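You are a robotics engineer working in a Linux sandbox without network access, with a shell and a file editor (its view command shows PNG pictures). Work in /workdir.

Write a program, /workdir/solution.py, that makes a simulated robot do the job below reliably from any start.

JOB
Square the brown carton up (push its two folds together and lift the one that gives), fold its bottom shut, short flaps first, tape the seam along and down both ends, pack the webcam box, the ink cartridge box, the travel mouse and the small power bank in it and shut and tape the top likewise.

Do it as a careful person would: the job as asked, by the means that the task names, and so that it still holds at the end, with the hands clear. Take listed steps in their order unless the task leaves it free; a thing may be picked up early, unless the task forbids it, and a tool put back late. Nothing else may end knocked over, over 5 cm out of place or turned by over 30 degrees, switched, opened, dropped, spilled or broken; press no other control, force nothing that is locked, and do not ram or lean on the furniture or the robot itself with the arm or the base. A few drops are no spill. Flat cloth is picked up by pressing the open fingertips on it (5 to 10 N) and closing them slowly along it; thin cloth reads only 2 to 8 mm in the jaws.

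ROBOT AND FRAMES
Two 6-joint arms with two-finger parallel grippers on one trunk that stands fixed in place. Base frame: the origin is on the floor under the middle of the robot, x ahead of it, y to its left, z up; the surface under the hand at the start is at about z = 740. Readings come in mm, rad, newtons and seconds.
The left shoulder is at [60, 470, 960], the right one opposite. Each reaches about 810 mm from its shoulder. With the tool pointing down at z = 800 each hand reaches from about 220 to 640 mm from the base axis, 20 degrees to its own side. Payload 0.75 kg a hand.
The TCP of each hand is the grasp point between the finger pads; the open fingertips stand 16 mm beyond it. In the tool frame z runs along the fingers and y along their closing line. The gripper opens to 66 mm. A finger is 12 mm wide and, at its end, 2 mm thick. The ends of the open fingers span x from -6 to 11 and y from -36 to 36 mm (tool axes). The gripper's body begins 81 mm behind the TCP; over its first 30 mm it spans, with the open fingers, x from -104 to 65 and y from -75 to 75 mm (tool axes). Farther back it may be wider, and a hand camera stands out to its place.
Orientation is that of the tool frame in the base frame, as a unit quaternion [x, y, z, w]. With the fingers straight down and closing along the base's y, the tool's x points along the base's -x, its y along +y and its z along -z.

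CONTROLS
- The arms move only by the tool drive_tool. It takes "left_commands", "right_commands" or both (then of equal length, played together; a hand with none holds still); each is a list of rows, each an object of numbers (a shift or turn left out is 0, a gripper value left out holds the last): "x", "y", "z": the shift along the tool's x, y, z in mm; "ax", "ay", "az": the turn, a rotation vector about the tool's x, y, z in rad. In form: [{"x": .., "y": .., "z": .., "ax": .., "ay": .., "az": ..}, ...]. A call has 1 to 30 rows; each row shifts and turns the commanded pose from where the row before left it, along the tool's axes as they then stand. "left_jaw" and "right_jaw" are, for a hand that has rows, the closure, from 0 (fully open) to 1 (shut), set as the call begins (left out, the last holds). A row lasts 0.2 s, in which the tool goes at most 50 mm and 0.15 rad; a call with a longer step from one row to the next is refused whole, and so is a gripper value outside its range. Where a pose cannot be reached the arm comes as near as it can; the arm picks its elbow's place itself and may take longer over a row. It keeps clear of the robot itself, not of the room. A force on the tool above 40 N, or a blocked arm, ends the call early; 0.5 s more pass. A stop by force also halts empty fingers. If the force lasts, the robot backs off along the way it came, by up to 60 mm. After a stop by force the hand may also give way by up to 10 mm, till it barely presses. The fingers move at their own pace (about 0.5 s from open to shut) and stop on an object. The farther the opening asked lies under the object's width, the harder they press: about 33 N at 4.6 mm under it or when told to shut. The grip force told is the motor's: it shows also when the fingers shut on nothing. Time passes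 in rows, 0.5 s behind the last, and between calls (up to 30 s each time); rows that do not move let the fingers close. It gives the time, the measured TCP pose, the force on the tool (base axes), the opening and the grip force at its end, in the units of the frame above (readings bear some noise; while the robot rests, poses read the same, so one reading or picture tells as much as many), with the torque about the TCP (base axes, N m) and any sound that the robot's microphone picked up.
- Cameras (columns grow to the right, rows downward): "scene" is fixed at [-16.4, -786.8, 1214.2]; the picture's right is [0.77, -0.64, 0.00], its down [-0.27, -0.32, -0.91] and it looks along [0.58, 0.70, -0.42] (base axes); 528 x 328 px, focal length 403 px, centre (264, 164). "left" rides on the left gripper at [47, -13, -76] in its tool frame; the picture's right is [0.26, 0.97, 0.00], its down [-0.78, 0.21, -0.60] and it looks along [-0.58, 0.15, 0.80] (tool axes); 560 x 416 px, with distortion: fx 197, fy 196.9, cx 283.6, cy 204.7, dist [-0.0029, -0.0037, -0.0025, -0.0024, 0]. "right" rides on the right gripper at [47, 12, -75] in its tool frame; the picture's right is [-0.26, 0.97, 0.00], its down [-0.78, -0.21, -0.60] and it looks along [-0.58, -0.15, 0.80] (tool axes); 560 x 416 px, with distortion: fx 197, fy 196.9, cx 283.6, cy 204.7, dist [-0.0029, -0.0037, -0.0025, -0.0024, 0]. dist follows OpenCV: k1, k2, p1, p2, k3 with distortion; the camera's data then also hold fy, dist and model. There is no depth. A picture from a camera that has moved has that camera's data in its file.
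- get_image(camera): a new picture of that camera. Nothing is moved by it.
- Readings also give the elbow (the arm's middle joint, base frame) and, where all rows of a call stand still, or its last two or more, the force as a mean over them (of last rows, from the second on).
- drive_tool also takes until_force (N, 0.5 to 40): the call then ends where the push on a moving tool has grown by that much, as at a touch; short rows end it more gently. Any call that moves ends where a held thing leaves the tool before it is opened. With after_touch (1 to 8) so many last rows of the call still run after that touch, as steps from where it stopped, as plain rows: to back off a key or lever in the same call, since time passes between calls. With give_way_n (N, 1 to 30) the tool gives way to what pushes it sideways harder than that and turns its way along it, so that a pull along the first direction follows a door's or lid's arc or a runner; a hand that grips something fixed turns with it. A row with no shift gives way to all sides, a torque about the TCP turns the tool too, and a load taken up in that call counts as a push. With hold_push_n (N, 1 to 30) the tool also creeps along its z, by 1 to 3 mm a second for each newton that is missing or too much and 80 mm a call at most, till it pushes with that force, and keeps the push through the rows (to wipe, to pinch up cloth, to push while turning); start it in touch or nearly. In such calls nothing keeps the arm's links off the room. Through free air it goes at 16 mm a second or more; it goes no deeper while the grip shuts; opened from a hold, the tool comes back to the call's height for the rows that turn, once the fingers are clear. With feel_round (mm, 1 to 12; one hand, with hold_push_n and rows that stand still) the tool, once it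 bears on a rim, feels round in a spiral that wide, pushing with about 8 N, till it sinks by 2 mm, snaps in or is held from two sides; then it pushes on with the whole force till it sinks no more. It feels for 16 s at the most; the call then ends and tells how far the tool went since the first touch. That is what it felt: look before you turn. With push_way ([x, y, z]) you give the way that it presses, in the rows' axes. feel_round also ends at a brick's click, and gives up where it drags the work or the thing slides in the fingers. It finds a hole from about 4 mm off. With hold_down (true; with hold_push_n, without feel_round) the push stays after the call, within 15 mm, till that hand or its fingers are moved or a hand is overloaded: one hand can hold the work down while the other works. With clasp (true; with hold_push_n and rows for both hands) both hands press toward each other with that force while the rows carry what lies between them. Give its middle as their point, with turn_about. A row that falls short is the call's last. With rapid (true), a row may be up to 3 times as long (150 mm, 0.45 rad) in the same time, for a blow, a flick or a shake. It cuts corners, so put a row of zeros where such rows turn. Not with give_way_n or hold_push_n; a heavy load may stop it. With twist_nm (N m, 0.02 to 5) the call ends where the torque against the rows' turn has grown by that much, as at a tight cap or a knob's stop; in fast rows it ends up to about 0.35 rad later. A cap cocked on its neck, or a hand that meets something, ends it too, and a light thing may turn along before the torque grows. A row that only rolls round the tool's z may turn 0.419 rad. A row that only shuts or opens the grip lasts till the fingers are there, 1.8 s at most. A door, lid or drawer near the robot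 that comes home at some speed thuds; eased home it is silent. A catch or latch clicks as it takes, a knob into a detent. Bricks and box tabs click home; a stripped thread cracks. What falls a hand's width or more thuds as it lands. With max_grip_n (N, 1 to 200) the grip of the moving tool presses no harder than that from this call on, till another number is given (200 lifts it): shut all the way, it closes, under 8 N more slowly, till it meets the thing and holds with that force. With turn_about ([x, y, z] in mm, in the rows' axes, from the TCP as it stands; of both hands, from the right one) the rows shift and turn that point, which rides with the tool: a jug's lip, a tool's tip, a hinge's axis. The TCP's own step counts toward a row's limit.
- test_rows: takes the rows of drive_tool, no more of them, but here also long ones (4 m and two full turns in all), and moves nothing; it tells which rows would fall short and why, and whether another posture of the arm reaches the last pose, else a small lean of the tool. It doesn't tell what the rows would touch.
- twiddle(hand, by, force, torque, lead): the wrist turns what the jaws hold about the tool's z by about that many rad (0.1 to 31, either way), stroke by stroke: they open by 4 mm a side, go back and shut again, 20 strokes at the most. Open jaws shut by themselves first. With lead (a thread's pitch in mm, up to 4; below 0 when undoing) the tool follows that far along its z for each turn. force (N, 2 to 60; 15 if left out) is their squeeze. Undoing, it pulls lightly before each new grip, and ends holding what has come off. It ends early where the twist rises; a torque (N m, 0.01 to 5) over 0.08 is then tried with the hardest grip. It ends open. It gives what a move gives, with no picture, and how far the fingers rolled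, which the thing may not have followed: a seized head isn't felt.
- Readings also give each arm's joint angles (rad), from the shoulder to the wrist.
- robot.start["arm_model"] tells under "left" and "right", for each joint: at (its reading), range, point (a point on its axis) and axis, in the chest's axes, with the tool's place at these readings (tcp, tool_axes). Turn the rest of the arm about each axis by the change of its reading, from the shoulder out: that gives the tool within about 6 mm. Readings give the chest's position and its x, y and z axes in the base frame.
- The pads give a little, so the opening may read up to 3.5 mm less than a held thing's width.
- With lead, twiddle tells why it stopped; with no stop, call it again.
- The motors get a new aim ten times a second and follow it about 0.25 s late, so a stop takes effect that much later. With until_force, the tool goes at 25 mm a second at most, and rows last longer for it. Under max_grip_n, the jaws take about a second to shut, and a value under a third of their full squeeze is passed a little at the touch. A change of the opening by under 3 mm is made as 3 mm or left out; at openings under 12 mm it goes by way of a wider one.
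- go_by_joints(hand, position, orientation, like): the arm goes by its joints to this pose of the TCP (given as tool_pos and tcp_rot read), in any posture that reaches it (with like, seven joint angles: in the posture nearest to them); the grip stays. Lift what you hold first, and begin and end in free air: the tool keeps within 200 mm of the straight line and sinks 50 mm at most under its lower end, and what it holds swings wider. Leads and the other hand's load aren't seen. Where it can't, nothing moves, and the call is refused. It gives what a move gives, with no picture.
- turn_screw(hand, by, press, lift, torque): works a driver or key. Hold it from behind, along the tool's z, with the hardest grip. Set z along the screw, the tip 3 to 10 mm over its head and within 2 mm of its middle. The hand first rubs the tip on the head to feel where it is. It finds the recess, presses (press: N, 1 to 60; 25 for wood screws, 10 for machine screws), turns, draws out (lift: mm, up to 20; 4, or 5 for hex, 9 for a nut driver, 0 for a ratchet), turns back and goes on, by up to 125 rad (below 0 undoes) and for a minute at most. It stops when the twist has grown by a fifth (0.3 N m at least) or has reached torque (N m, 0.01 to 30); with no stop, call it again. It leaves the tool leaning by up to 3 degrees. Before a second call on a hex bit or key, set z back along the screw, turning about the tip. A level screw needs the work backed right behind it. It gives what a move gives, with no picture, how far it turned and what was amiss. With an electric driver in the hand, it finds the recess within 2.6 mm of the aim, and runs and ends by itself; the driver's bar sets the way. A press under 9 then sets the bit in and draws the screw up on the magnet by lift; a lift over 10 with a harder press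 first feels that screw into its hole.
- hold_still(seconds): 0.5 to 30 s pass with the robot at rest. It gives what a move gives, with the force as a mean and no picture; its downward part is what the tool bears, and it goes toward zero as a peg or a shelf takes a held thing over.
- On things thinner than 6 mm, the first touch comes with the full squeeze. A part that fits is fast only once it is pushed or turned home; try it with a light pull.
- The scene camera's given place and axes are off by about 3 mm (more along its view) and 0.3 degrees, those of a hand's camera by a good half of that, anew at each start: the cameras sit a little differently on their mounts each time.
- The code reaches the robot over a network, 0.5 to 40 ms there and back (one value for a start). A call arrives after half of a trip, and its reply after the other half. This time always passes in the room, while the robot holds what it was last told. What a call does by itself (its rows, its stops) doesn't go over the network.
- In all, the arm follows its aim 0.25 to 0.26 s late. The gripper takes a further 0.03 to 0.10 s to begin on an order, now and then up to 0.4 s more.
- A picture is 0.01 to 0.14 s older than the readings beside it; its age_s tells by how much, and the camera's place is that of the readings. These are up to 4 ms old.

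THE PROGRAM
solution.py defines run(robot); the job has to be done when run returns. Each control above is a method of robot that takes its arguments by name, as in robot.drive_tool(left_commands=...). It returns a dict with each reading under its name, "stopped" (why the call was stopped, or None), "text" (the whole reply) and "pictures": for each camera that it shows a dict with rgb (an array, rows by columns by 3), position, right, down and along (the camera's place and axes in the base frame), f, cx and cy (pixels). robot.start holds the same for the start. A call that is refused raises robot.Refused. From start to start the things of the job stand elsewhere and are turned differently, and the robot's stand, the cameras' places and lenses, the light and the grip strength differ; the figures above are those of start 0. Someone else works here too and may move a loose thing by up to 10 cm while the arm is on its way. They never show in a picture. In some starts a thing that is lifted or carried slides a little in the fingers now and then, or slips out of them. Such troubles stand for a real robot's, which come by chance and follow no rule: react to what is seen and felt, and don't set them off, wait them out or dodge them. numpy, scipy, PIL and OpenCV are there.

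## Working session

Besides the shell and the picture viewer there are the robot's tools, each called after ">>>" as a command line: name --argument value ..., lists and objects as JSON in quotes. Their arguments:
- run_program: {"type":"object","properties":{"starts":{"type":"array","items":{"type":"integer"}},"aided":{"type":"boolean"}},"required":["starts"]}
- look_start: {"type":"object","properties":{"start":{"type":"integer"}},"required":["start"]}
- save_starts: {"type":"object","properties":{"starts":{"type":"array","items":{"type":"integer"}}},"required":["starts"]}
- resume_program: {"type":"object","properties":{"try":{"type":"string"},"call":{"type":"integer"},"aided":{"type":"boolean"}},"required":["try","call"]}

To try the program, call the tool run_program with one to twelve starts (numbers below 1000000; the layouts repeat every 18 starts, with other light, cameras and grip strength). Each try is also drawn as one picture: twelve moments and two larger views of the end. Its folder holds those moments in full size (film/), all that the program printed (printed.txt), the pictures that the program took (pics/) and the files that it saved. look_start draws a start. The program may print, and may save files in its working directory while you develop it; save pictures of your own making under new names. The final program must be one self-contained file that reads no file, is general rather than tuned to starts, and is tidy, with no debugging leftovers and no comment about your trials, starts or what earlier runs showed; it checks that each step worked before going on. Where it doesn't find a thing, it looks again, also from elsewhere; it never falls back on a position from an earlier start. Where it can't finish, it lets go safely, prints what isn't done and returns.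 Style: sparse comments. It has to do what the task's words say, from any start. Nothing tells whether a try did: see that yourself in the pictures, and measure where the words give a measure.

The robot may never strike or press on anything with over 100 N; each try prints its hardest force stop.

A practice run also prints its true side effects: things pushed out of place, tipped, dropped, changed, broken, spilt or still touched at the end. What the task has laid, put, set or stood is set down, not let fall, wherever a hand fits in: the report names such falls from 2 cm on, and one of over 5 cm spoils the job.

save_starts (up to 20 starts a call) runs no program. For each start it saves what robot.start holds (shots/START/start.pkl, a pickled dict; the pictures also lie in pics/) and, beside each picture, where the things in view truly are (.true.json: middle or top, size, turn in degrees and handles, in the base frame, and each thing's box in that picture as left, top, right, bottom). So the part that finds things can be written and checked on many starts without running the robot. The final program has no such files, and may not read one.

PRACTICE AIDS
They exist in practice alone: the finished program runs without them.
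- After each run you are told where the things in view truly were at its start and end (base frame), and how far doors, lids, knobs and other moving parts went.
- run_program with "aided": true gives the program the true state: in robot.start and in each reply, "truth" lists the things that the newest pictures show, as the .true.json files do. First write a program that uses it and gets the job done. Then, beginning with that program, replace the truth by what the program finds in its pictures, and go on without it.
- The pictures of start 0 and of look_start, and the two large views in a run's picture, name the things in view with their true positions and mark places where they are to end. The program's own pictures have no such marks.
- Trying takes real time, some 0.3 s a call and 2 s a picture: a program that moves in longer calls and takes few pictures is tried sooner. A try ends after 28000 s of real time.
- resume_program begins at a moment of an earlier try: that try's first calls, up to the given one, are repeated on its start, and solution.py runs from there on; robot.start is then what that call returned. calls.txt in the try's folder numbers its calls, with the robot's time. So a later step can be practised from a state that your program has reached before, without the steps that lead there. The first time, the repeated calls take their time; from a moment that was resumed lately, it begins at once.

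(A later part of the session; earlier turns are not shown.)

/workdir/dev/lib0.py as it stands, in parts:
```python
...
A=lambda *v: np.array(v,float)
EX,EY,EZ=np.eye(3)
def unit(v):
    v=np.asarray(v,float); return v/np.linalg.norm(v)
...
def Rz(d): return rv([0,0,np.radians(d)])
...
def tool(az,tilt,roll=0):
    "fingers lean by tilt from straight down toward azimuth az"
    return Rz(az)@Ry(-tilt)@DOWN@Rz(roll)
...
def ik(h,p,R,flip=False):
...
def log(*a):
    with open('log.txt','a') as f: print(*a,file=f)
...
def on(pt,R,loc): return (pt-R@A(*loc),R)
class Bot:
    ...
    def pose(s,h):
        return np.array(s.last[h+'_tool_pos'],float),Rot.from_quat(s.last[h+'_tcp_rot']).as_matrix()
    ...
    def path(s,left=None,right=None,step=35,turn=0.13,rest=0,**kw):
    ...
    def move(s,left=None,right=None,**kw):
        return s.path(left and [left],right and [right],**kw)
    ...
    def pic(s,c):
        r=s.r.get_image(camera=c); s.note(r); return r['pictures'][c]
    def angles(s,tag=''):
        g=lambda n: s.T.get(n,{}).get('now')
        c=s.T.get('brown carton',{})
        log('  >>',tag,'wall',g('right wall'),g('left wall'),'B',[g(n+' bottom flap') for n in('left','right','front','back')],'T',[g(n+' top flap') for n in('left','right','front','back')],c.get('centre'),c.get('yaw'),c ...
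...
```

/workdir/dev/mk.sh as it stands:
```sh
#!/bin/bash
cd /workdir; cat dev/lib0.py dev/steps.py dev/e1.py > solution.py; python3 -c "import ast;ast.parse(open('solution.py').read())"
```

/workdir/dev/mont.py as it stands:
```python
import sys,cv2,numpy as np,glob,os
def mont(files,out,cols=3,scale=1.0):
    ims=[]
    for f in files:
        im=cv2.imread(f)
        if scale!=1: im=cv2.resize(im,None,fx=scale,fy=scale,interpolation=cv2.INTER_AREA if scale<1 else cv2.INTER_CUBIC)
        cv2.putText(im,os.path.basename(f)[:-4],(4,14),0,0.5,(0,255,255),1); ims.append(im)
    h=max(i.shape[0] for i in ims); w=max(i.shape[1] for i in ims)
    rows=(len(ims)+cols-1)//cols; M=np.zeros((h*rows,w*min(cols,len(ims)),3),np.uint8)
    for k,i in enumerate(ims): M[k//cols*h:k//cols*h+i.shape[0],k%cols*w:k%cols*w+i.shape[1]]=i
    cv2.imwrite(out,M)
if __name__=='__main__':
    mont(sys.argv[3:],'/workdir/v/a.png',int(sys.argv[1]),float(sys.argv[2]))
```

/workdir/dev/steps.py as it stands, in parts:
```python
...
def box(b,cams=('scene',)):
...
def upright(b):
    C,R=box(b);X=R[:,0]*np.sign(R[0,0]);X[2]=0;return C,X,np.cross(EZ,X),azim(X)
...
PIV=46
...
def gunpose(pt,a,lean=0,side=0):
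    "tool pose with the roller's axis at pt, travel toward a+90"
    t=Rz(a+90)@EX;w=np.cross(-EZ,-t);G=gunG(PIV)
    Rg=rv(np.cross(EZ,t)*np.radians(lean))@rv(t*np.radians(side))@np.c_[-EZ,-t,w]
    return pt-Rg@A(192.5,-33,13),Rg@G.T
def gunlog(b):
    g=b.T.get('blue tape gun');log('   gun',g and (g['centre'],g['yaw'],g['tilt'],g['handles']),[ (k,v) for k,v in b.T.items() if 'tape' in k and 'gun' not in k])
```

View /workdir/v/a.png

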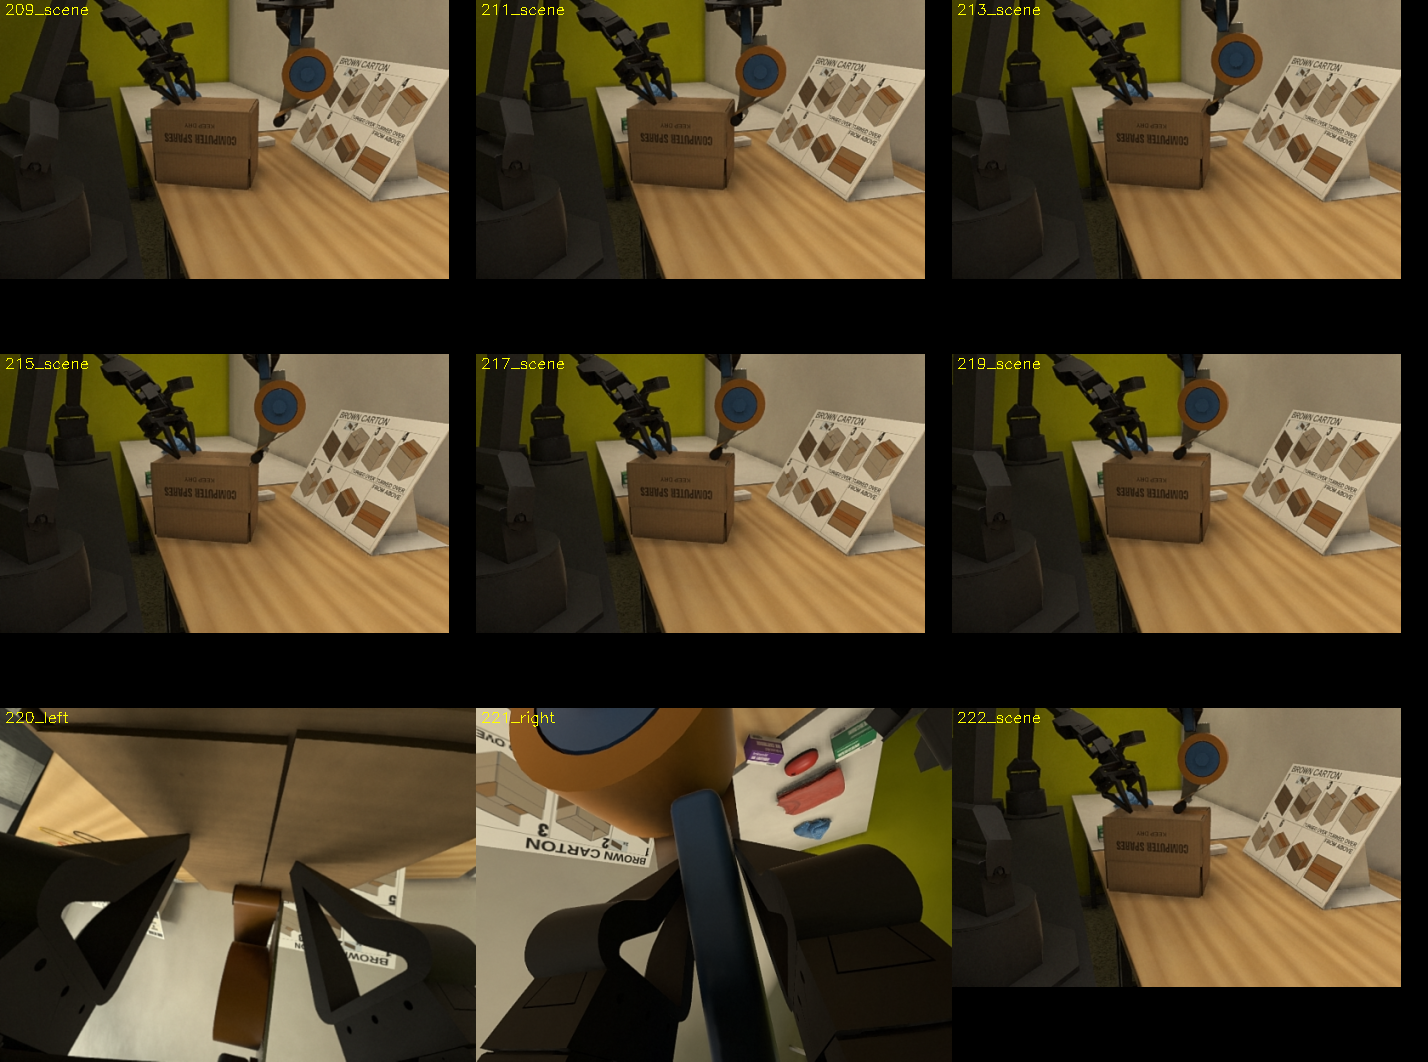

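```bash
cd /workdir
python3 - <<'E'
import cv2,numpy as np
a=cv2.imread('runs/037_start17/pics/222_scene.png')
b=cv2.resize(a[40:200,200:400],None,fx=4,fy=4,interpolation=cv2.INTER_CUBIC)
a=cv2.imread('runs/037_start17/pics/220_left.png')
c=cv2.resize(a[150:310,220:380],None,fx=4,fy=4,interpolation=cv2.INTER_CUBIC)
cv2.imwrite('v/b.png',np.hstack([b,c]))
E
tail -18 runs/037_start17/calls.txt | tr '\n' ';'; ls runs/037_start17/film
```

```text
162 258.3 s get_image;163 258.3 s get_image;164 262.7 s drive_tool;165 263.4 s drive_tool;166 263.5 s get_image;167 265.9 s drive_tool;168 265.9 s get_image;169 267.2 s drive_tool;170 267.3 s get_image;171 268.4 s drive_tool;172 268.5 s get_image;173 269.8 s drive_tool;174 269.9 s get_image;175 271.4 s drive_tool;176 271.5 s get_image;177 271.5 s get_image;178 271.6 s get_image;179 271.6 s get_image;00_214s.png
01_228s.png
02_241s.png
03_258s.png
04_258s.png
05_263s.png
06_267s.png
07_268s.png
08_270s.png
09_271s.png
10_272s.png
11_272s.png
```

View /workdir/v/b.png

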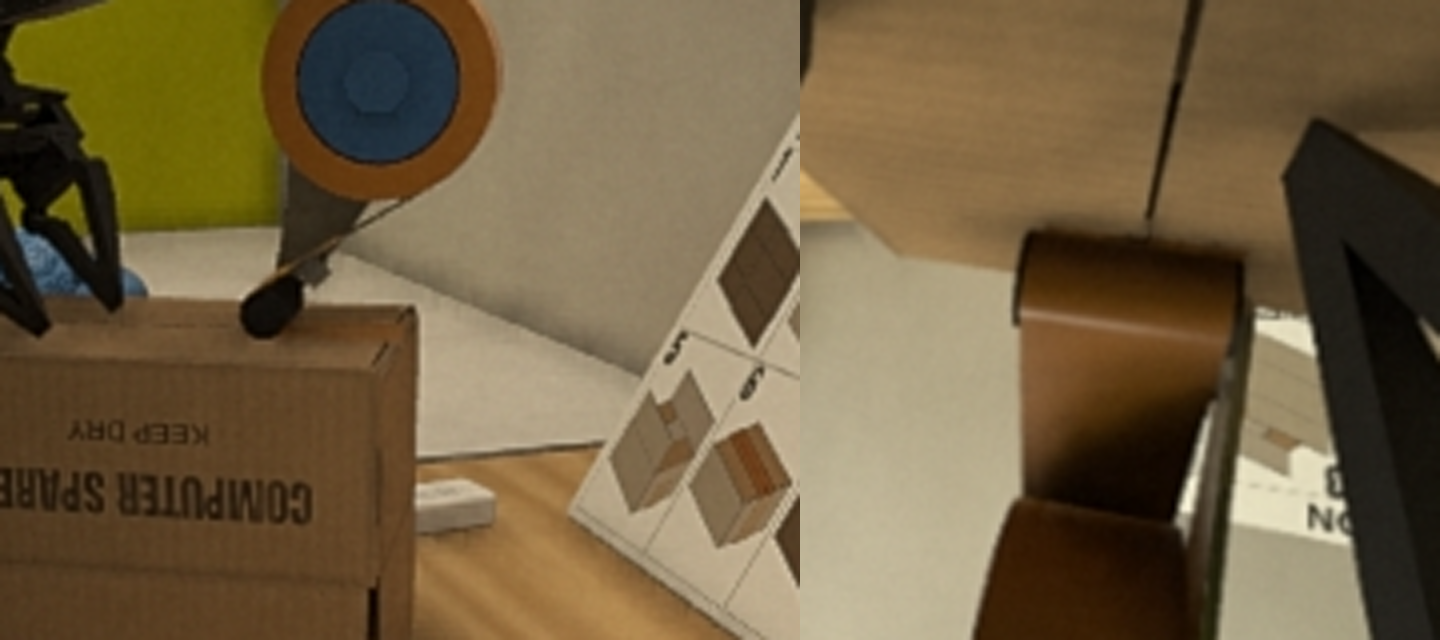

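```bash
cd /workdir; python3 - <<'E'
import cv2,numpy as np
a=cv2.imread('runs/037_start17/film.png');print(a.shape)
for f in ('11_272s',):
    print(cv2.imread(f'runs/037_start17/film/{f}.png').shape)
E
cat runs/037_start17/printed.txt | tail
```

```text
(1000, 1280, 3)
(400, 640, 3)
```

View /workdir/runs/037_start17/film.png

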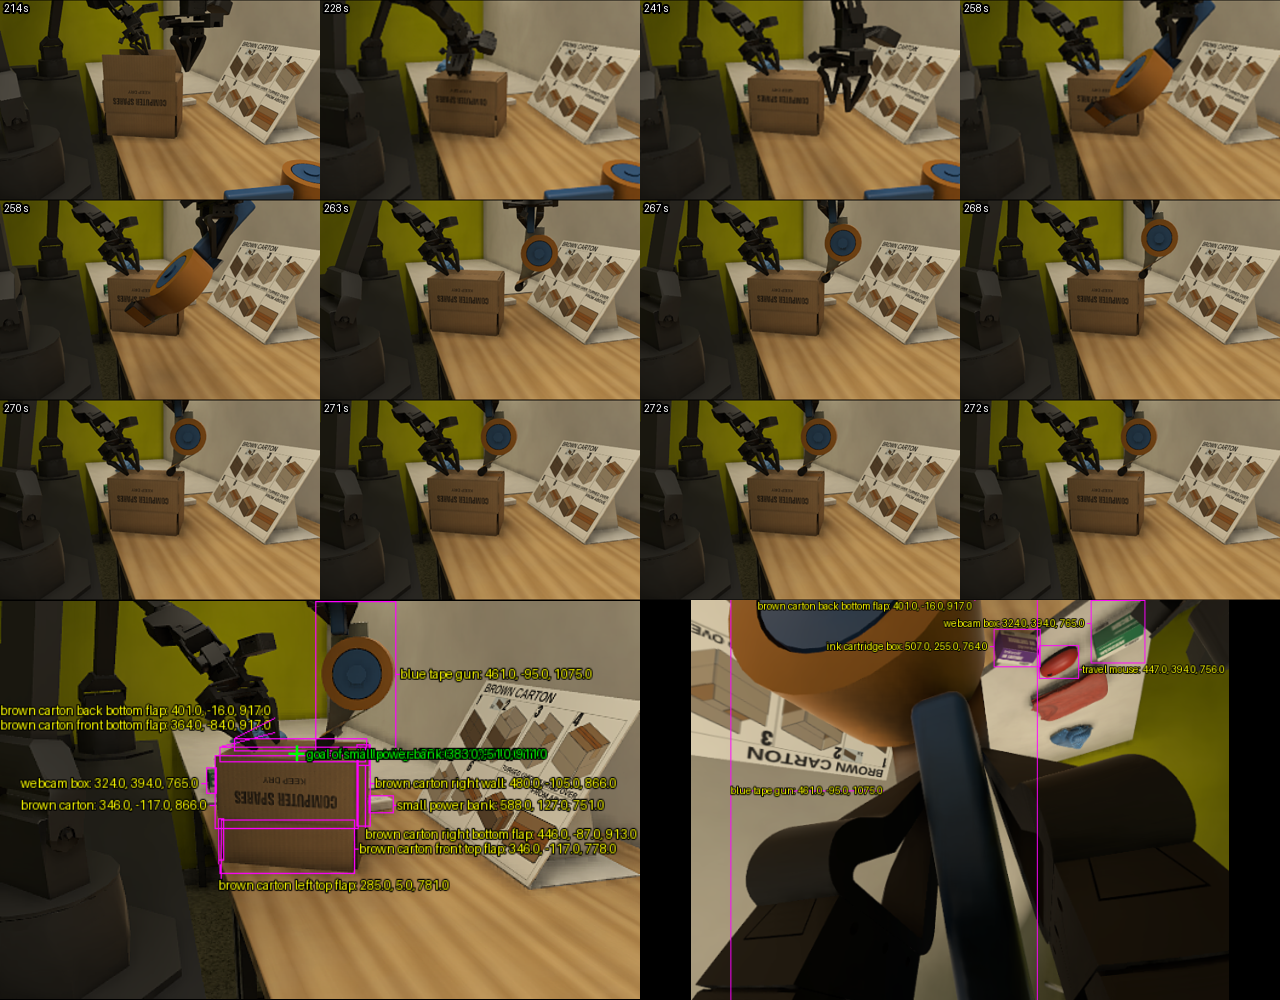

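```bash
cd /workdir; python3 - <<'E'
import cv2,numpy as np
o=[]
for n in (209,215,217,222):
    a=cv2.imread(f'runs/037_start17/pics/{n}_scene.png')[105:185,250:320].astype(float)
    lab=cv2.cvtColor(np.clip(a*1.8,0,255).astype(np.uint8),cv2.COLOR_BGR2HSV);lab[...,1]=np.clip((lab[...,1].astype(int)-100)*3,0,255)
    o.append(cv2.resize(cv2.cvtColor(lab,cv2.COLOR_HSV2BGR),None,fx=5,fy=5,interpolation=cv2.INTER_CUBIC))
cv2.imwrite('v/b.png',np.hstack(o))
E
```

```text
(no output)
```

View /workdir/v/b.png

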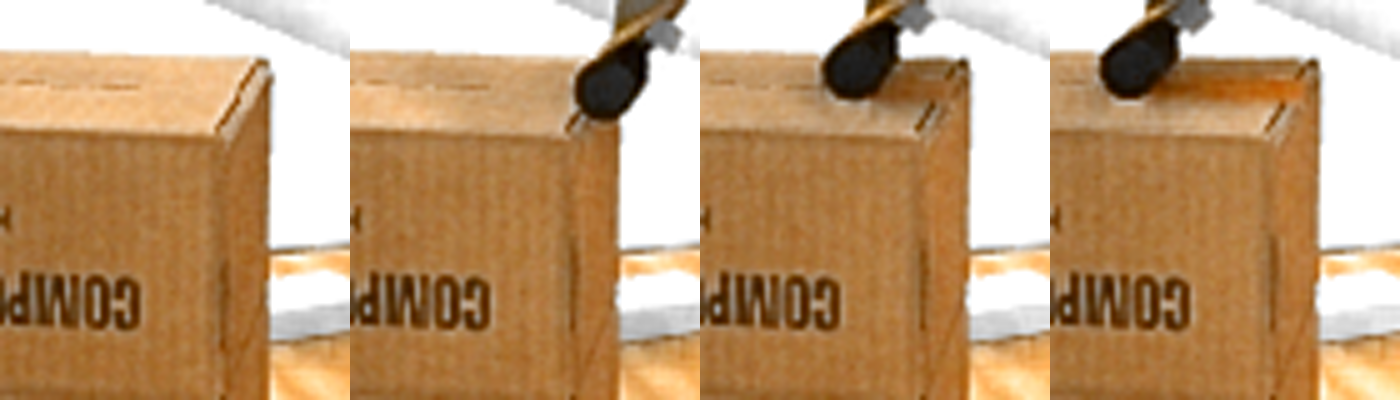

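```bash
cd /workdir; cat > dev/e1.py <<'E'
def run(robot):
    b=Bot(robot)
    C,X,Y,yaw=upright(b);a=yaw+90
    P=lambda x,z,lean=0: gunpose(C+x*X+(50.5+z)*EZ,a,lean)
    def see(): b.pic('scene');b.pic('left');gunlog(b);box(b);b.angles()
    b.move(right=P(25,0),step=10,rest=1)
    p,R=b.pose('left')
    b.path(left=[(p+50*EZ-20*X,R),(C-170*X+190*Y+130*EZ,tool(yaw-60,55))]);see()
    b.move(right=P(-60,0),step=12,rest=1);see()
    b.move(right=P(-100,0,25),step=12,rest=1);see()
    b.move(right=P(-112,-8,40),step=12,rest=1);see()
    b.move(right=P(-112,-45,40),step=12,rest=1);see()
    b.move(right=P(-112,-45,20),step=12,rest=1);see()
    b.move(right=P(-112,-45,0),step=12,rest=1);see()
E
dev/mk.sh; python3 - <<'E'
exec(open('/workdir/dev/lib0.py').read()+open('/workdir/dev/steps.py').read())
C=A(383.5,-48.6,866.4);yaw=-29;X=Rz(yaw)@EX;Y=Rz(yaw)@EY
p=C-170*X+190*Y+130*EZ;print(p,ik('left',p,tool(yaw-60,55)))
E
sed -i 's/^def see.*//' dev/e1.py
```

```text
[326.9 200.  996.4] [  21.9   -6.2  127.    66.4   55.4 -106. ]
```

>>> resume_program --try "037_start17" --call 179 --aided true

```text
start 17: the program ran to its end; ended at 291 s after 30 calls; force stops 0; side effects: spares gun is still touched; picture: runs/038_start17/film.png
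truly, at the start (base frame, mm): brown carton middle [430.0, -156.0, 742.0], turned -78.0 degrees; webcam box middle [330.0, 61.0, 765.0], turned -174.0 degrees; brown carton inside top [386.0, -165.0, 818.0], turned -78.0 degrees; ink cartridge box middle [507.0, 255.0, 764.0], turned 125.0 degrees; travel mouse middle [452.0, 78.0, 756.0], turned -115.0 degrees; small power bank middle [588.0, 127.0, 751.0], turned 7.0 degrees; brown carton left wall middle [422.0, -122.0, 748.0], turned to 2.0 degrees (shut 90.0, open 0.0); brown carton left bottom flap middle [339.0, -139.0, 748.0], turned to 0.0 degrees (shut 90.0, open 0.0); brown carton back bottom flap middle [374.0, -321.0, 751.0], turned to 0.0 degrees (shut 90.0, open 0.0); brown carton front bottom flap middle [343.0, -175.0, 742.0], turned to 0.0 degrees (shut 90.0, open 0.0); brown carton back wall middle [461.0, -303.0, 751.0], turned to 178.0 degrees (shut 90.0, open 0.0); brown carton left top flap middle [505.0, -104.0, 748.0], turned to 0.0 degrees (shut 90.0, open 0.0); brown carton right bottom flap middle [385.0, -355.0, 744.0], turned to -0.0 degrees (shut 90.0, open 0.0); brown carton right wall middle [468.0, -337.0, 744.0], turned to 2.0 degrees (shut 90.0, open 0.0); brown carton front top flap middle [517.0, -138.0, 742.0], turned to 0.0 degrees (shut 90.0, open 0.0); brown carton back top flap middle [548.0, -284.0, 751.0], turned to 0.0 degrees (shut 90.0, open 0.0)
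truly, at the end (base frame, mm): brown carton middle [337.0, -107.0, 866.0], turned -38.0 degrees; webcam box middle [324.0, 394.0, 765.0], turned 180.0 degrees; brown carton inside top [384.0, -46.0, 911.0], turned -38.0 degrees; travel mouse middle [447.0, 394.0, 756.0], turned -91.0 degrees; small power bank middle [588.0, 127.0, 751.0], turned 7.0 degrees; blue tape gun middle [311.0, -37.0, 1020.0], turned -117.0 degrees; brown carton left bottom flap middle [326.0, 0.0, 913.0], turned to 90.0 degrees (shut 90.0, open 0.0); brown carton front bottom flap middle [361.0, -77.0, 917.0], turned to 90.3 degrees (shut 90.0, open 0.0); brown carton back bottom flap middle [407.0, -14.0, 917.0], turned to 90.3 degrees (shut 90.0, open 0.0); brown carton left wall middle [295.0, 23.0, 866.0], turned to 90.6 degrees (shut 90.0, open 0.0); brown carton right bottom flap middle [442.0, -91.0, 913.0], turned to 90.0 degrees (shut 90.0, open 0.0); brown carton back wall middle [430.0, 16.0, 866.0], turned to 89.4 degrees (shut 90.0, open 0.0); brown carton left top flap middle [295.0, 23.0, 782.0], turned to -0.0 degrees (shut 90.0, open 0.0); brown carton right wall middle [472.0, -114.0, 866.0], turned to 90.6 degrees (shut 90.0, open 0.0); brown carton back top flap middle [430.0, 16.0, 778.0], turned to 0.6 degrees (shut 90.0, open 0.0); brown carton front top flap middle [338.0, -106.0, 778.0], turned to 1.1 degrees (shut 90.0, open 0.0)
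truly, parts that move: brown carton left wall turns from 90 (shut) to 0 (open) degrees: 2 at the start, 2 to 90.6 on the way, 90.6 at the end; brown carton left bottom flap turns from 90 (shut) to 0 (open) degrees: 0 at the start, 0 to 90 on the way, 90 at the end; brown carton back bottom flap turns from 90 (shut) to 0 (open) degrees: 0 at the start, 0 to 90.3 on the way, 90.3 at the end; brown carton front bottom flap turns from 90 (shut) to 0 (open) degrees: 0 at the start, 0 to 90.3 on the way, 90.3 at the end; brown carton back wall turns from 90 (shut) to 0 (open) degrees: 178 at the start, 89.4 to 178 on the way, 89.4 at the end; brown carton left top flap turns from 90 (shut) to 0 (open) degrees: 0 at the start, 0 to 0 on the way, -0 at the end; brown carton right bottom flap turns from 90 (shut) to 0 (open) degrees: -0 at the start, -0 to 90 on the way, 90 at the end; brown carton right wall turns from 90 (shut) to 0 (open) degrees: 2 at the start, 2 to 90.6 on the way, 90.6 at the end
```

```bash
cd /workdir; grep -v '>>' runs/038_start17/log.txt | cut -c1-150; cd runs/038_start17/pics; python3 /workdir/dev/mont.py 3 0.85 $(ls *left.png | sort -n) $(ls *scene.png | sort -n | tail -3 | head -2)
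```

```text
  box [382.5 -50.  866.5] X [ 87.2 -49.    0. ] Z [   0.    0. -100.] n 7 res 1.5
r t 273.0 cmd [ 439.5  -67.1 1109.5] err [ 2.4 -2.6 15.5] [ 1.3 -1.3 -0.7] F [4.1, 0.6, 6.1] op 21.9 q [ 42  11  75  16  51 -23]
   !! ['heard: rip']
l t 277.8 cmd [327.6 199.  996.5] err [ -6.1   0.1 -15.7] [ 3.2  2.1 -0.2] F [6.2, -3.1, 0.5] op 65.9 q [  23   -5  127   63   54 -103]
   gun ([447.0, -86.0, 1073.0], -54.0, 89, [[430.0, -75.0, 1166.0]]) []
  box [379.8 -46.5 866.5] X [ 86.3 -50.5   0. ] Z [   0.   -0. -100.] n 8 res 1.4
r t 280.2 cmd [ 365.4  -25.4 1109.5] err [-0.1  1.3 14. ] [ 1.2 -1.  -0.5] F [7.4, 6.6, 9.4] op 21.9 q [54  8 80  6 47 -8]
   !! ['heard: rip']
   gun ([374.0, -42.0, 1073.0], -46.0, 90, [[357.0, -32.0, 1166.0]]) []
  box [379.8 -46.6 866.5] X [ 86.3 -50.5   0. ] Z [  -0.    -0.1 -100. ] n 8 res 1.7
r t 283.3 cmd [ 256.9   35.6 1105.4] err [-3.1 -2.9  5.6] [ 0.  -1.3  0.3] F [-0.8, -11.2, -2.4] op 21.9 q [ 80  11  80 -40  56  22]
   !! ['heard: rip, rip, rip']
   gun ([278.0, 7.0, 1079.0], -30.0, 90, [[227.0, 36.0, 1154.0]]) []
  box [379.5 -47.5 866.5] X [ 86.2 -50.7   0. ] Z [   0.   -0. -100.] n 8 res 1.5
r t 285.4 cmd [ 205.5   64.5 1077.7] err [-1.7 -1.4  6.1] [-0.6 -1.6  0.5] F [1.7, -8.9, -0.7] op 21.9 q [ 91  20  76 -57  65  29]
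   gun ([234.0, 34.0, 1067.0], -30.0, 90, [[166.0, 73.0, 1121.0]]) []
  box [379.5 -47.5 866.5] X [ 86.2 -50.7   0. ] Z [   0.   -0. -100.] n 8 res 1.5
r t 287.1 cmd [ 205.5   64.5 1040.7] err [-4.9  2.4 18.3] [-0.1 -2.7  1.7] F [-0.2, 4.2, 8.3] op 25.1 q [ 91  21  80 -61  62  34]
   !! ['heard: rip']
   gun ([232.0, 37.0, 1053.0], -37.0, 78, [[160.0, 86.0, 1091.0]]) []
  box [378.8 -48.5 866.5] X [ 86.3 -50.5   0. ] Z [   0.   -0. -100.] n 8 res 1.4
r t 289.2 cmd [ 261.    33.3 1064.2] err [-5.9  4.  19. ] [ 0.1 -3.6  1.8] F [-0.6, 5.0, 10.3] op 27.5 q [ 79  11  85 -40  48  25]
   gun ([283.0, 5.0, 1066.0], -48.0, 69, [[226.0, 56.0, 1122.0]]) []
  box [378.8 -48.5 866.5] X [ 86.3 -50.5   0. ] Z [   0.   -0. -100.] n 8 res 1.4
r t 291.3 cmd [ 320.1    0.1 1064.5] err [-6.3  2.5 -8.8] [-1.5  0.5 -0.2] F [4.4, 9.1, -1.3] op 20.8 q [62  9 90 -2 39  3]
   !! ['heard: snap']
   gun ([311.0, -37.0, 1020.0], -117.0, 54, [[319.0, 19.0, 1097.0]]) []
  box [383.5 -45.5 866.5] X [ 79.1 -61.2   0. ] Z [   0.   -0. -100.] n 8 res 1.8
```

View /workdir/v/a.png

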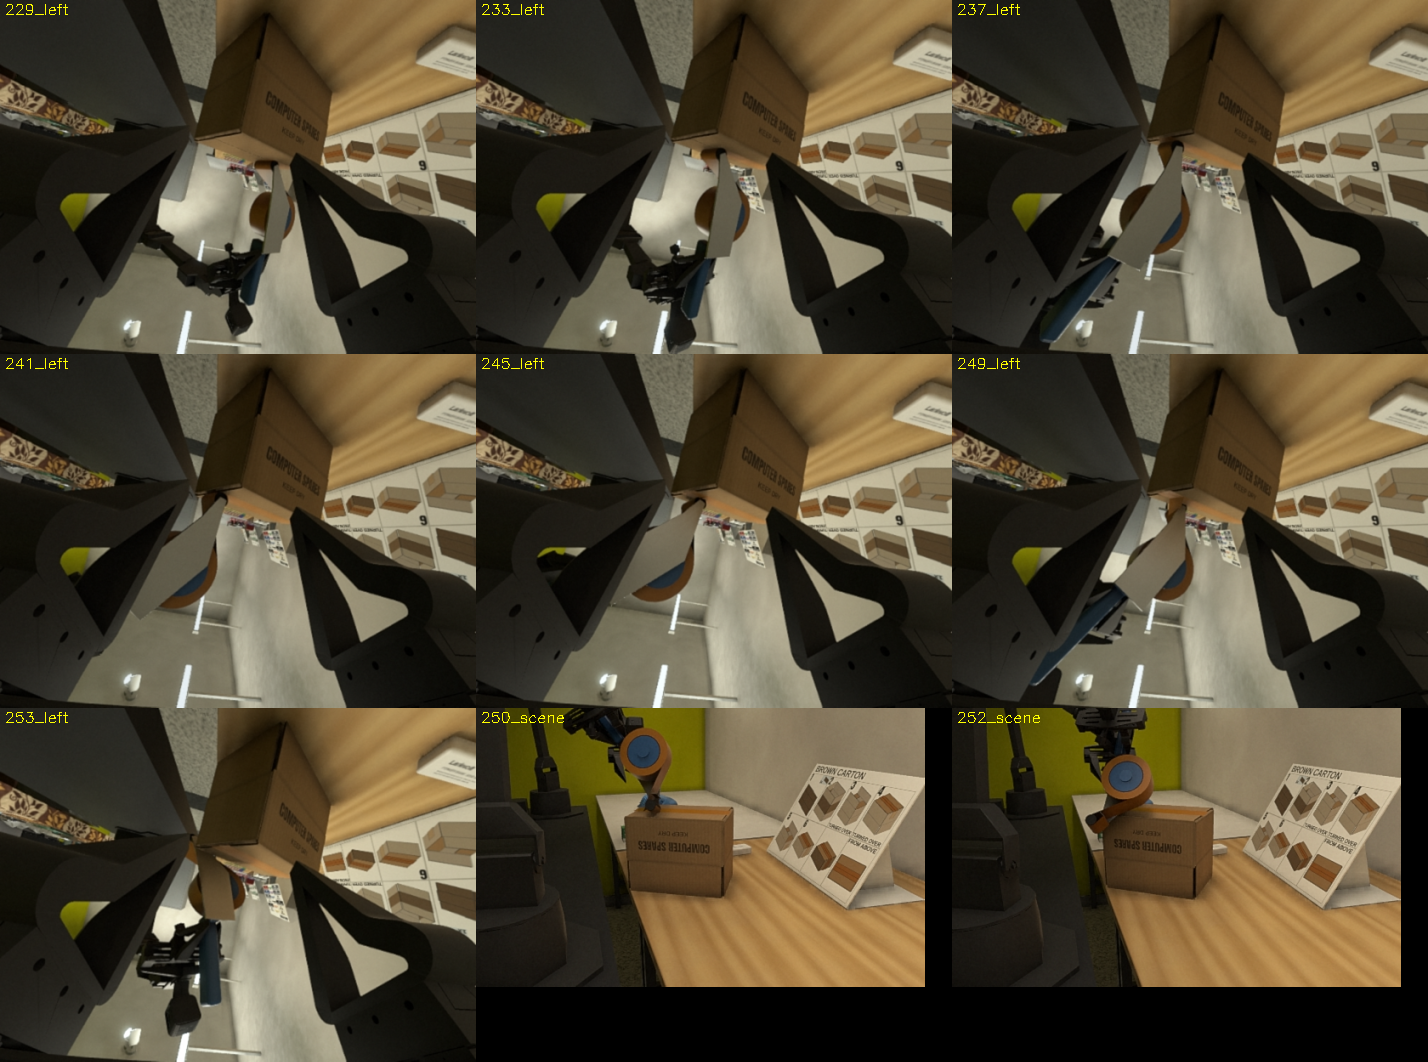

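```bash
cd /workdir
cat >> dev/steps.py <<'E'
def roller(b,C,X,Y):
    g=b.T['blue tape gun'];h=A(*g['handles'][0]);d=A(*g['centre'])-h
    n=b.pose('right')[1]@EY;v0=-n
    d=unit(d);p=unit(v0-d*(v0@d));k=np.arctan2(17.5,95.25);u=d*np.cos(k)-p*np.sin(k);v=p*np.cos(k)+d*np.sin(k)
    r=h+236.5*u-33*v-C-50.5*EZ
    o=A(r@X,r@Y,r[2]);log('     roller',o,'lean %.1f side %.1f'%(np.degrees(np.arctan2(u@X,-u[2])),np.degrees(np.arcsin(u@Y))),'op',b.last['right_opening'],'F',b.last['right_force'],[l for l in b.last['text'].split('\n') if 'heard' in l])
    return o
E
cat > dev/e1.py <<'E'
def run(robot):
    b=Bot(robot);b.quiet=True
    C,X,Y,yaw=upright(b);a=yaw+90
    P=lambda x,z,lean=0: gunpose(C+x*X+(50.5+z)*EZ,a,lean)
    def go(x,z,lean=0,step=10):
        b.move(right=P(x,z,lean),step=step,rest=1);b.pic('scene');log('cmd',x,z,lean);roller(b,C,X,Y);return 'rip' in b.last['text']
    ok=False
    for lean,x in ((0,95),(0,80),(-20,90)):
        go(160,-45,lean,25);go(x,-45,lean)
        if go(x,-25,lean) or go(x,-8,lean): break
    go(x,8,lean);go(x-10,12,lean);go(65,2);go(25,2)
    p,R=b.pose('left');RL=tool(yaw-75,45,-90);q=C+20*X+56*Y+50.5*EZ
    b.path(left=[(p+50*EZ-20*X,R),on(q+60*EZ+40*Y-60*X,RL,TIP),on(q+40*EZ,RL,TIP),on(q-20*EZ,RL,TIP)],left_jaw=1);box(b)
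    go(-60,2,0,15);go(-110,4,15,15);go(-135,4,30);go(-135,-15,30);go(-125,-30,30);go(-115,-45,30);b.pic('left');box(b)
    go(-115,-45,15);go(-115,-45,0);b.pic('left');box(b)
E
dev/mk.sh
```

```text
(no output)
```

>>> resume_program --try "037_start17" --call 166 --aided true

```text
start 17: the program ran to its end; ended at 298 s after 45 calls; force stops 0; side effects: spares carton back bottom is still touched; spares gun is still touched; picture: runs/039_start17/film.png
truly, at the start (base frame, mm): brown carton middle [430.0, -156.0, 742.0], turned -78.0 degrees; webcam box middle [330.0, 61.0, 765.0], turned -174.0 degrees; brown carton inside top [386.0, -165.0, 818.0], turned -78.0 degrees; ink cartridge box middle [507.0, 255.0, 764.0], turned 125.0 degrees; travel mouse middle [452.0, 78.0, 756.0], turned -115.0 degrees; small power bank middle [588.0, 127.0, 751.0], turned 7.0 degrees; brown carton left wall middle [422.0, -122.0, 748.0], turned to 2.0 degrees (shut 90.0, open 0.0); brown carton left bottom flap middle [339.0, -139.0, 748.0], turned to 0.0 degrees (shut 90.0, open 0.0); brown carton back bottom flap middle [374.0, -321.0, 751.0], turned to 0.0 degrees (shut 90.0, open 0.0); brown carton front bottom flap middle [343.0, -175.0, 742.0], turned to 0.0 degrees (shut 90.0, open 0.0); brown carton back wall middle [461.0, -303.0, 751.0], turned to 178.0 degrees (shut 90.0, open 0.0); brown carton left top flap middle [505.0, -104.0, 748.0], turned to 0.0 degrees (shut 90.0, open 0.0); brown carton right bottom flap middle [385.0, -355.0, 744.0], turned to -0.0 degrees (shut 90.0, open 0.0); brown carton right wall middle [468.0, -337.0, 744.0], turned to 2.0 degrees (shut 90.0, open 0.0); brown carton front top flap middle [517.0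, -138.0, 742.0], turned to 0.0 degrees (shut 90.0, open 0.0); brown carton back top flap middle [548.0, -284.0, 751.0], turned to 0.0 degrees (shut 90.0, open 0.0)
truly, at the end (base frame, mm): brown carton middle [342.0, -118.0, 866.0], turned -35.0 degrees; webcam box middle [324.0, 394.0, 765.0], turned 180.0 degrees; brown carton inside top [387.0, -55.0, 910.0], turned -35.0 degrees; travel mouse middle [447.0, 394.0, 756.0], turned -91.0 degrees; small power bank middle [588.0, 127.0, 751.0], turned 7.0 degrees; brown carton back bottom flap middle [408.0, -23.0, 916.0], turned to 90.3 degrees (shut 90.0, open 0.0); brown carton back wall middle [430.0, 8.0, 866.0], turned to 89.6 degrees (shut 90.0, open 0.0); blue tape gun middle [301.0, -10.0, 1025.0], turned -149.0 degrees; brown carton right bottom flap middle [446.0, -98.0, 912.0], turned to 90.2 degrees (shut 90.0, open 0.0); brown carton front bottom flap middle [364.0, -86.0, 916.0], turned to 90.3 degrees (shut 90.0, open 0.0); brown carton right wall middle [477.0, -119.0, 866.0], turned to 90.4 degrees (shut 90.0, open 0.0); brown carton back top flap middle [433.0, 13.0, 777.0], turned to -8.2 degrees (shut 90.0, open 0.0); brown carton right top flap middle [477.0, -120.0, 781.0], turned to -0.0 degrees (shut 90.0, open 0.0); brown carton left top flap middle [295.0, 10.0, 781.0], turned to -0.0 degrees (shut 90.0, open 0.0); brown carton front top flap middle [345.0, -113.0, 777.0], turned to 7.7 degrees (shut 90.0, open 0.0); leaflet middle [768.0, -104.0, 873.0], turned -94.0 degrees
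truly, parts that move: brown carton left wall turns from 90 (shut) to 0 (open) degrees: 2 at the start, 2 to 90.6 on the way, 90.4 at the end; brown carton left bottom flap turns from 90 (shut) to 0 (open) degrees: 0 at the start, 0 to 90 on the way, 90 at the end; brown carton back bottom flap turns from 90 (shut) to 0 (open) degrees: 0 at the start, 0 to 90.3 on the way, 90.3 at the end; brown carton front bottom flap turns from 90 (shut) to 0 (open) degrees: 0 at the start, 0 to 90.3 on the way, 90.3 at the end; brown carton back wall turns from 90 (shut) to 0 (open) degrees: 178 at the start, 89.4 to 178 on the way, 89.6 at the end; brown carton left top flap turns from 90 (shut) to 0 (open) degrees: 0 at the start, 0 to 0 on the way, -0 at the end; brown carton right bottom flap turns from 90 (shut) to 0 (open) degrees: -0 at the start, -0 to 90.2 on the way, 90.2 at the end; brown carton right wall turns from 90 (shut) to 0 (open) degrees: 2 at the start, 2 to 90.6 on the way, 90.4 at the end
```

```bash
cd /workdir; grep -v '>>' runs/039_start17/log.txt | cut -c1-150 | paste -sd' ' | sed 's/cmd/\ncmd/g; s/  */ /g'; cd runs/039_start17/pics; python3 /workdir/dev/mont.py 4 0.66 $(ls *.png | sort -n | tail -12)
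```

```text
 box [382.7 -49.9 866.5] X [ 87.1 -49.1 0. ] Z [ -0.1 -0.1 -100. ] n 7 res 1.7 
cmd 160 -45 0 roller [162.2 -0. -49.3] lean 1.6 side -0.3 op 21.9 F [18.8, 8.9, 0.2] [] 
cmd 95 -45 0 roller [125.9 -1.5 -47.6] lean 6.0 side 0.8 op 22.1 F [17.1, 4.3, -2.9] [] 
cmd 95 -25 0 roller [126.8 -9.9 -35.7] lean 6.8 side -0.8 op 22.1 F [5.1, -2.2, -10.3] [] 
cmd 95 -8 0 roller [125.7 -7.6 -16.7] lean 6.6 side -0.3 op 22.1 F [2.4, -3.2, -9.4] [] 
cmd 160 -45 0 roller [160.9 -1.8 -39.7] lean 2.6 side 0.3 op 21.9 F [-14.7, -7.2, -9.2] [] 
cmd 80 -45 0 roller [127.1 -2.3 -49.5] lean 10.5 side 0.5 op 23.2 F [16.9, 6.1, -1.0] ['heard: rip'] 
cmd 80 -25 0 roller [126.4 -8.3 -38.6] lean 10.3 side -0.4 op 23.2 F [6.2, -2.4, -11.9] ['heard: rip'] 
cmd 80 8 0 roller [126.6 -10.9 -5.5] lean 10.6 side -0.9 op 23.2 F [4.7, -2.6, -10.4] [] 
cmd 70 12 0 roller [117.7 -6.2 6.6] lean 11.0 side 0.0 op 23.2 F [7.2, 0.2, -4.5] ['heard: rip'] 
cmd 65 2 0 roller [118.3 -4.1 6.7] lean 11.5 side 0.4 op 23.2 F [15.6, 6.1, 4.6] [] 
cmd 25 2 0 roller [47. -0.2 12.2] lean 7.8 side 0.2 op 22.7 F [10.8, 8.0, 5.8] ['heard: rip'] box [387. -53. 866.1] X [ 81.4 -58.1 0. ] Z [ 0.1 0.1 -100. ] n 7 res 1.2 
cmd -60 2 0 roller [-56.1 -9.4 12.2] lean 3.2 side -2.2 op 21.9 F [8.7, 9.6, 5.1] ['heard: rip'] 
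cmd -110 4 15 roller [-108. -12.4 10.3] lean 18.5 side -1.1 op 21.9 F [-2.8, -10.8, -8.6] [] 
cmd -135 4 30 roller [-137.1 -12.7 12.2] lean 32.7 side -1.6 op 21.9 F [0.0, -14.2, -8.0] ['heard: snap'] 
cmd -135 -15 30 roller [-140.5 -8.1 0.1] lean 32.1 side -0.9 op 21.9 F [-0.3, 1.5, 0.9] [] 
cmd -125 -30 30 roller [-133.4 -7.1 -19.9] lean 32.1 side -1.0 op 21.9 F [0.0, 5.7, -1.1] [] 
cmd -115 -45 30 roller [-127.3 -8.1 -40.5] lean 31.7 side -1.4 op 21.9 F [-0.8, 12.8, -1.4] [] box [386.1 -54.4 865.9] X [ 81.3 -58.2 0. ] Z [ -0.1 -0.2 -100. ] n 7 res 1.3 
cmd -115 -45 15 roller [-135. -10.5 -42.8] lean 15.0 side -2.2 op 22.1 F [0.8, 14.3, -1.0] [] 
cmd -115 -45 0 roller [-145.6 -14.2 -32.9] lean -1.9 side -3.1 op 22.1 F [-1.0, 8.2, 2.0] [] box [386. -55. 865.9] X [ 81.4 -58. -0. ] Z [ -0.1 -0.1 -100. ] n 7 res 1.3
```

View /workdir/v/a.png

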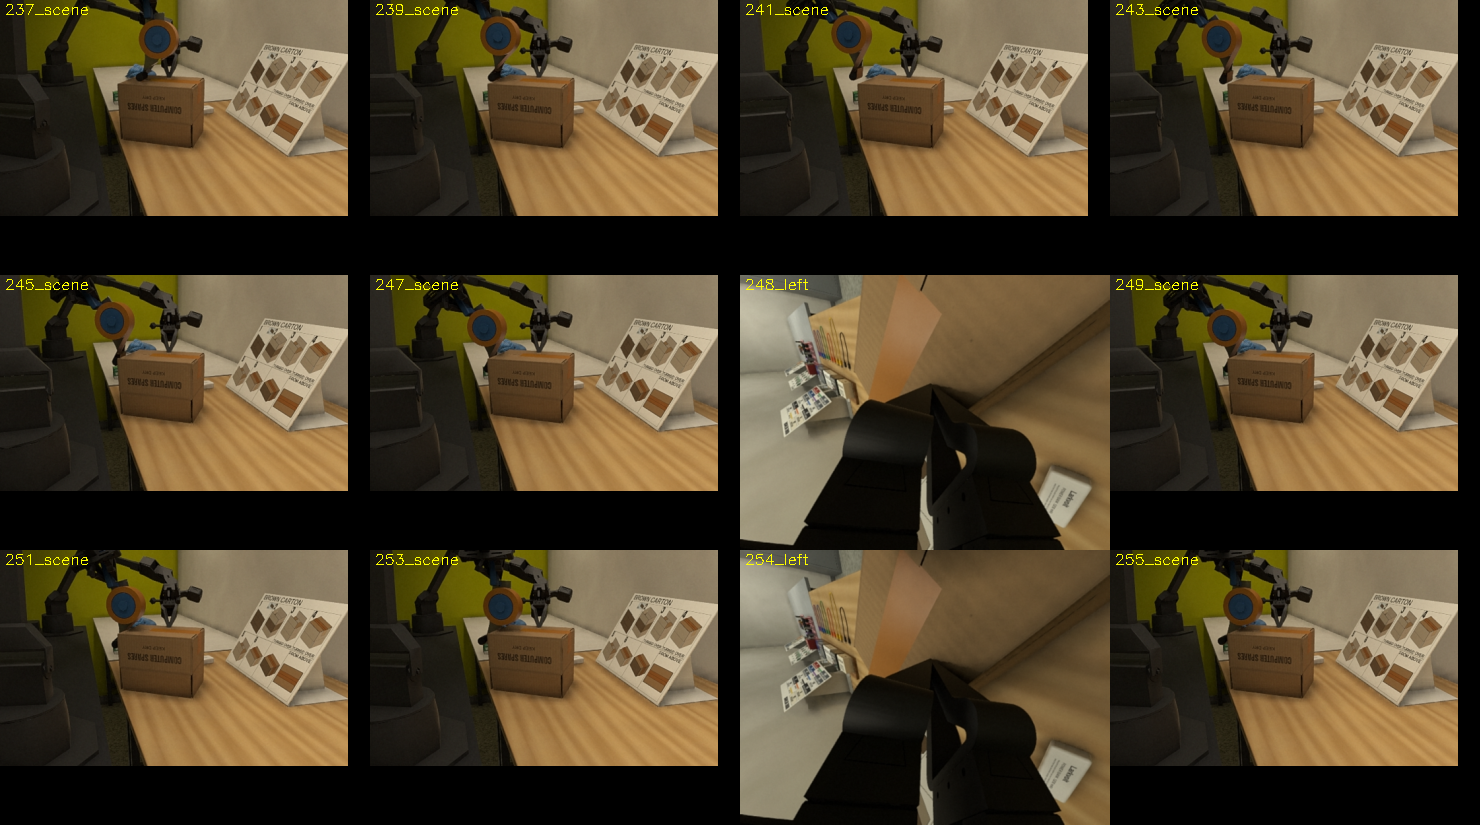

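```bash
cd /workdir
cat > dev/enh.py <<'E'
import sys,cv2,numpy as np
# enh.py x0 y0 x1 y1 scale files
x0,y0,x1,y1=map(int,sys.argv[1:5]);s=float(sys.argv[5]);o=[]
for f in sys.argv[6:]:
    a=cv2.imread(f)[y0:y1,x0:x1].astype(float)
    h=cv2.cvtColor(np.clip(a*1.6,0,255).astype(np.uint8),cv2.COLOR_BGR2HSV);h[...,1]=np.clip((h[...,1].astype(int)-90)*3,0,255)
    o.append(cv2.resize(cv2.cvtColor(h,cv2.COLOR_HSV2BGR),None,fx=s,fy=s,interpolation=cv2.INTER_CUBIC))
cv2.imwrite('/workdir/v/b.png',np.hstack(o))
E
cd runs/039_start17/pics; ls | grep png | tr '\n' ' '; python3 /workdir/dev/enh.py 250 105 320 185 4 $(ls *scene.png | sort -n | sed -n '5p;9p;11p;12p;14p')
```

```text
210_scene.png 211_scene.png 213_scene.png 215_scene.png 217_scene.png 219_scene.png 221_scene.png 223_scene.png 225_scene.png 227_scene.png 229_scene.png 231_scene.png 233_scene.png 235_scene.png 237_scene.png 239_scene.png 241_scene.png 243_scene.png 245_scene.png 247_scene.png 248_left.png 249_scene.png 251_scene.png 253_scene.png 254_left.png 255_scene.png 
```

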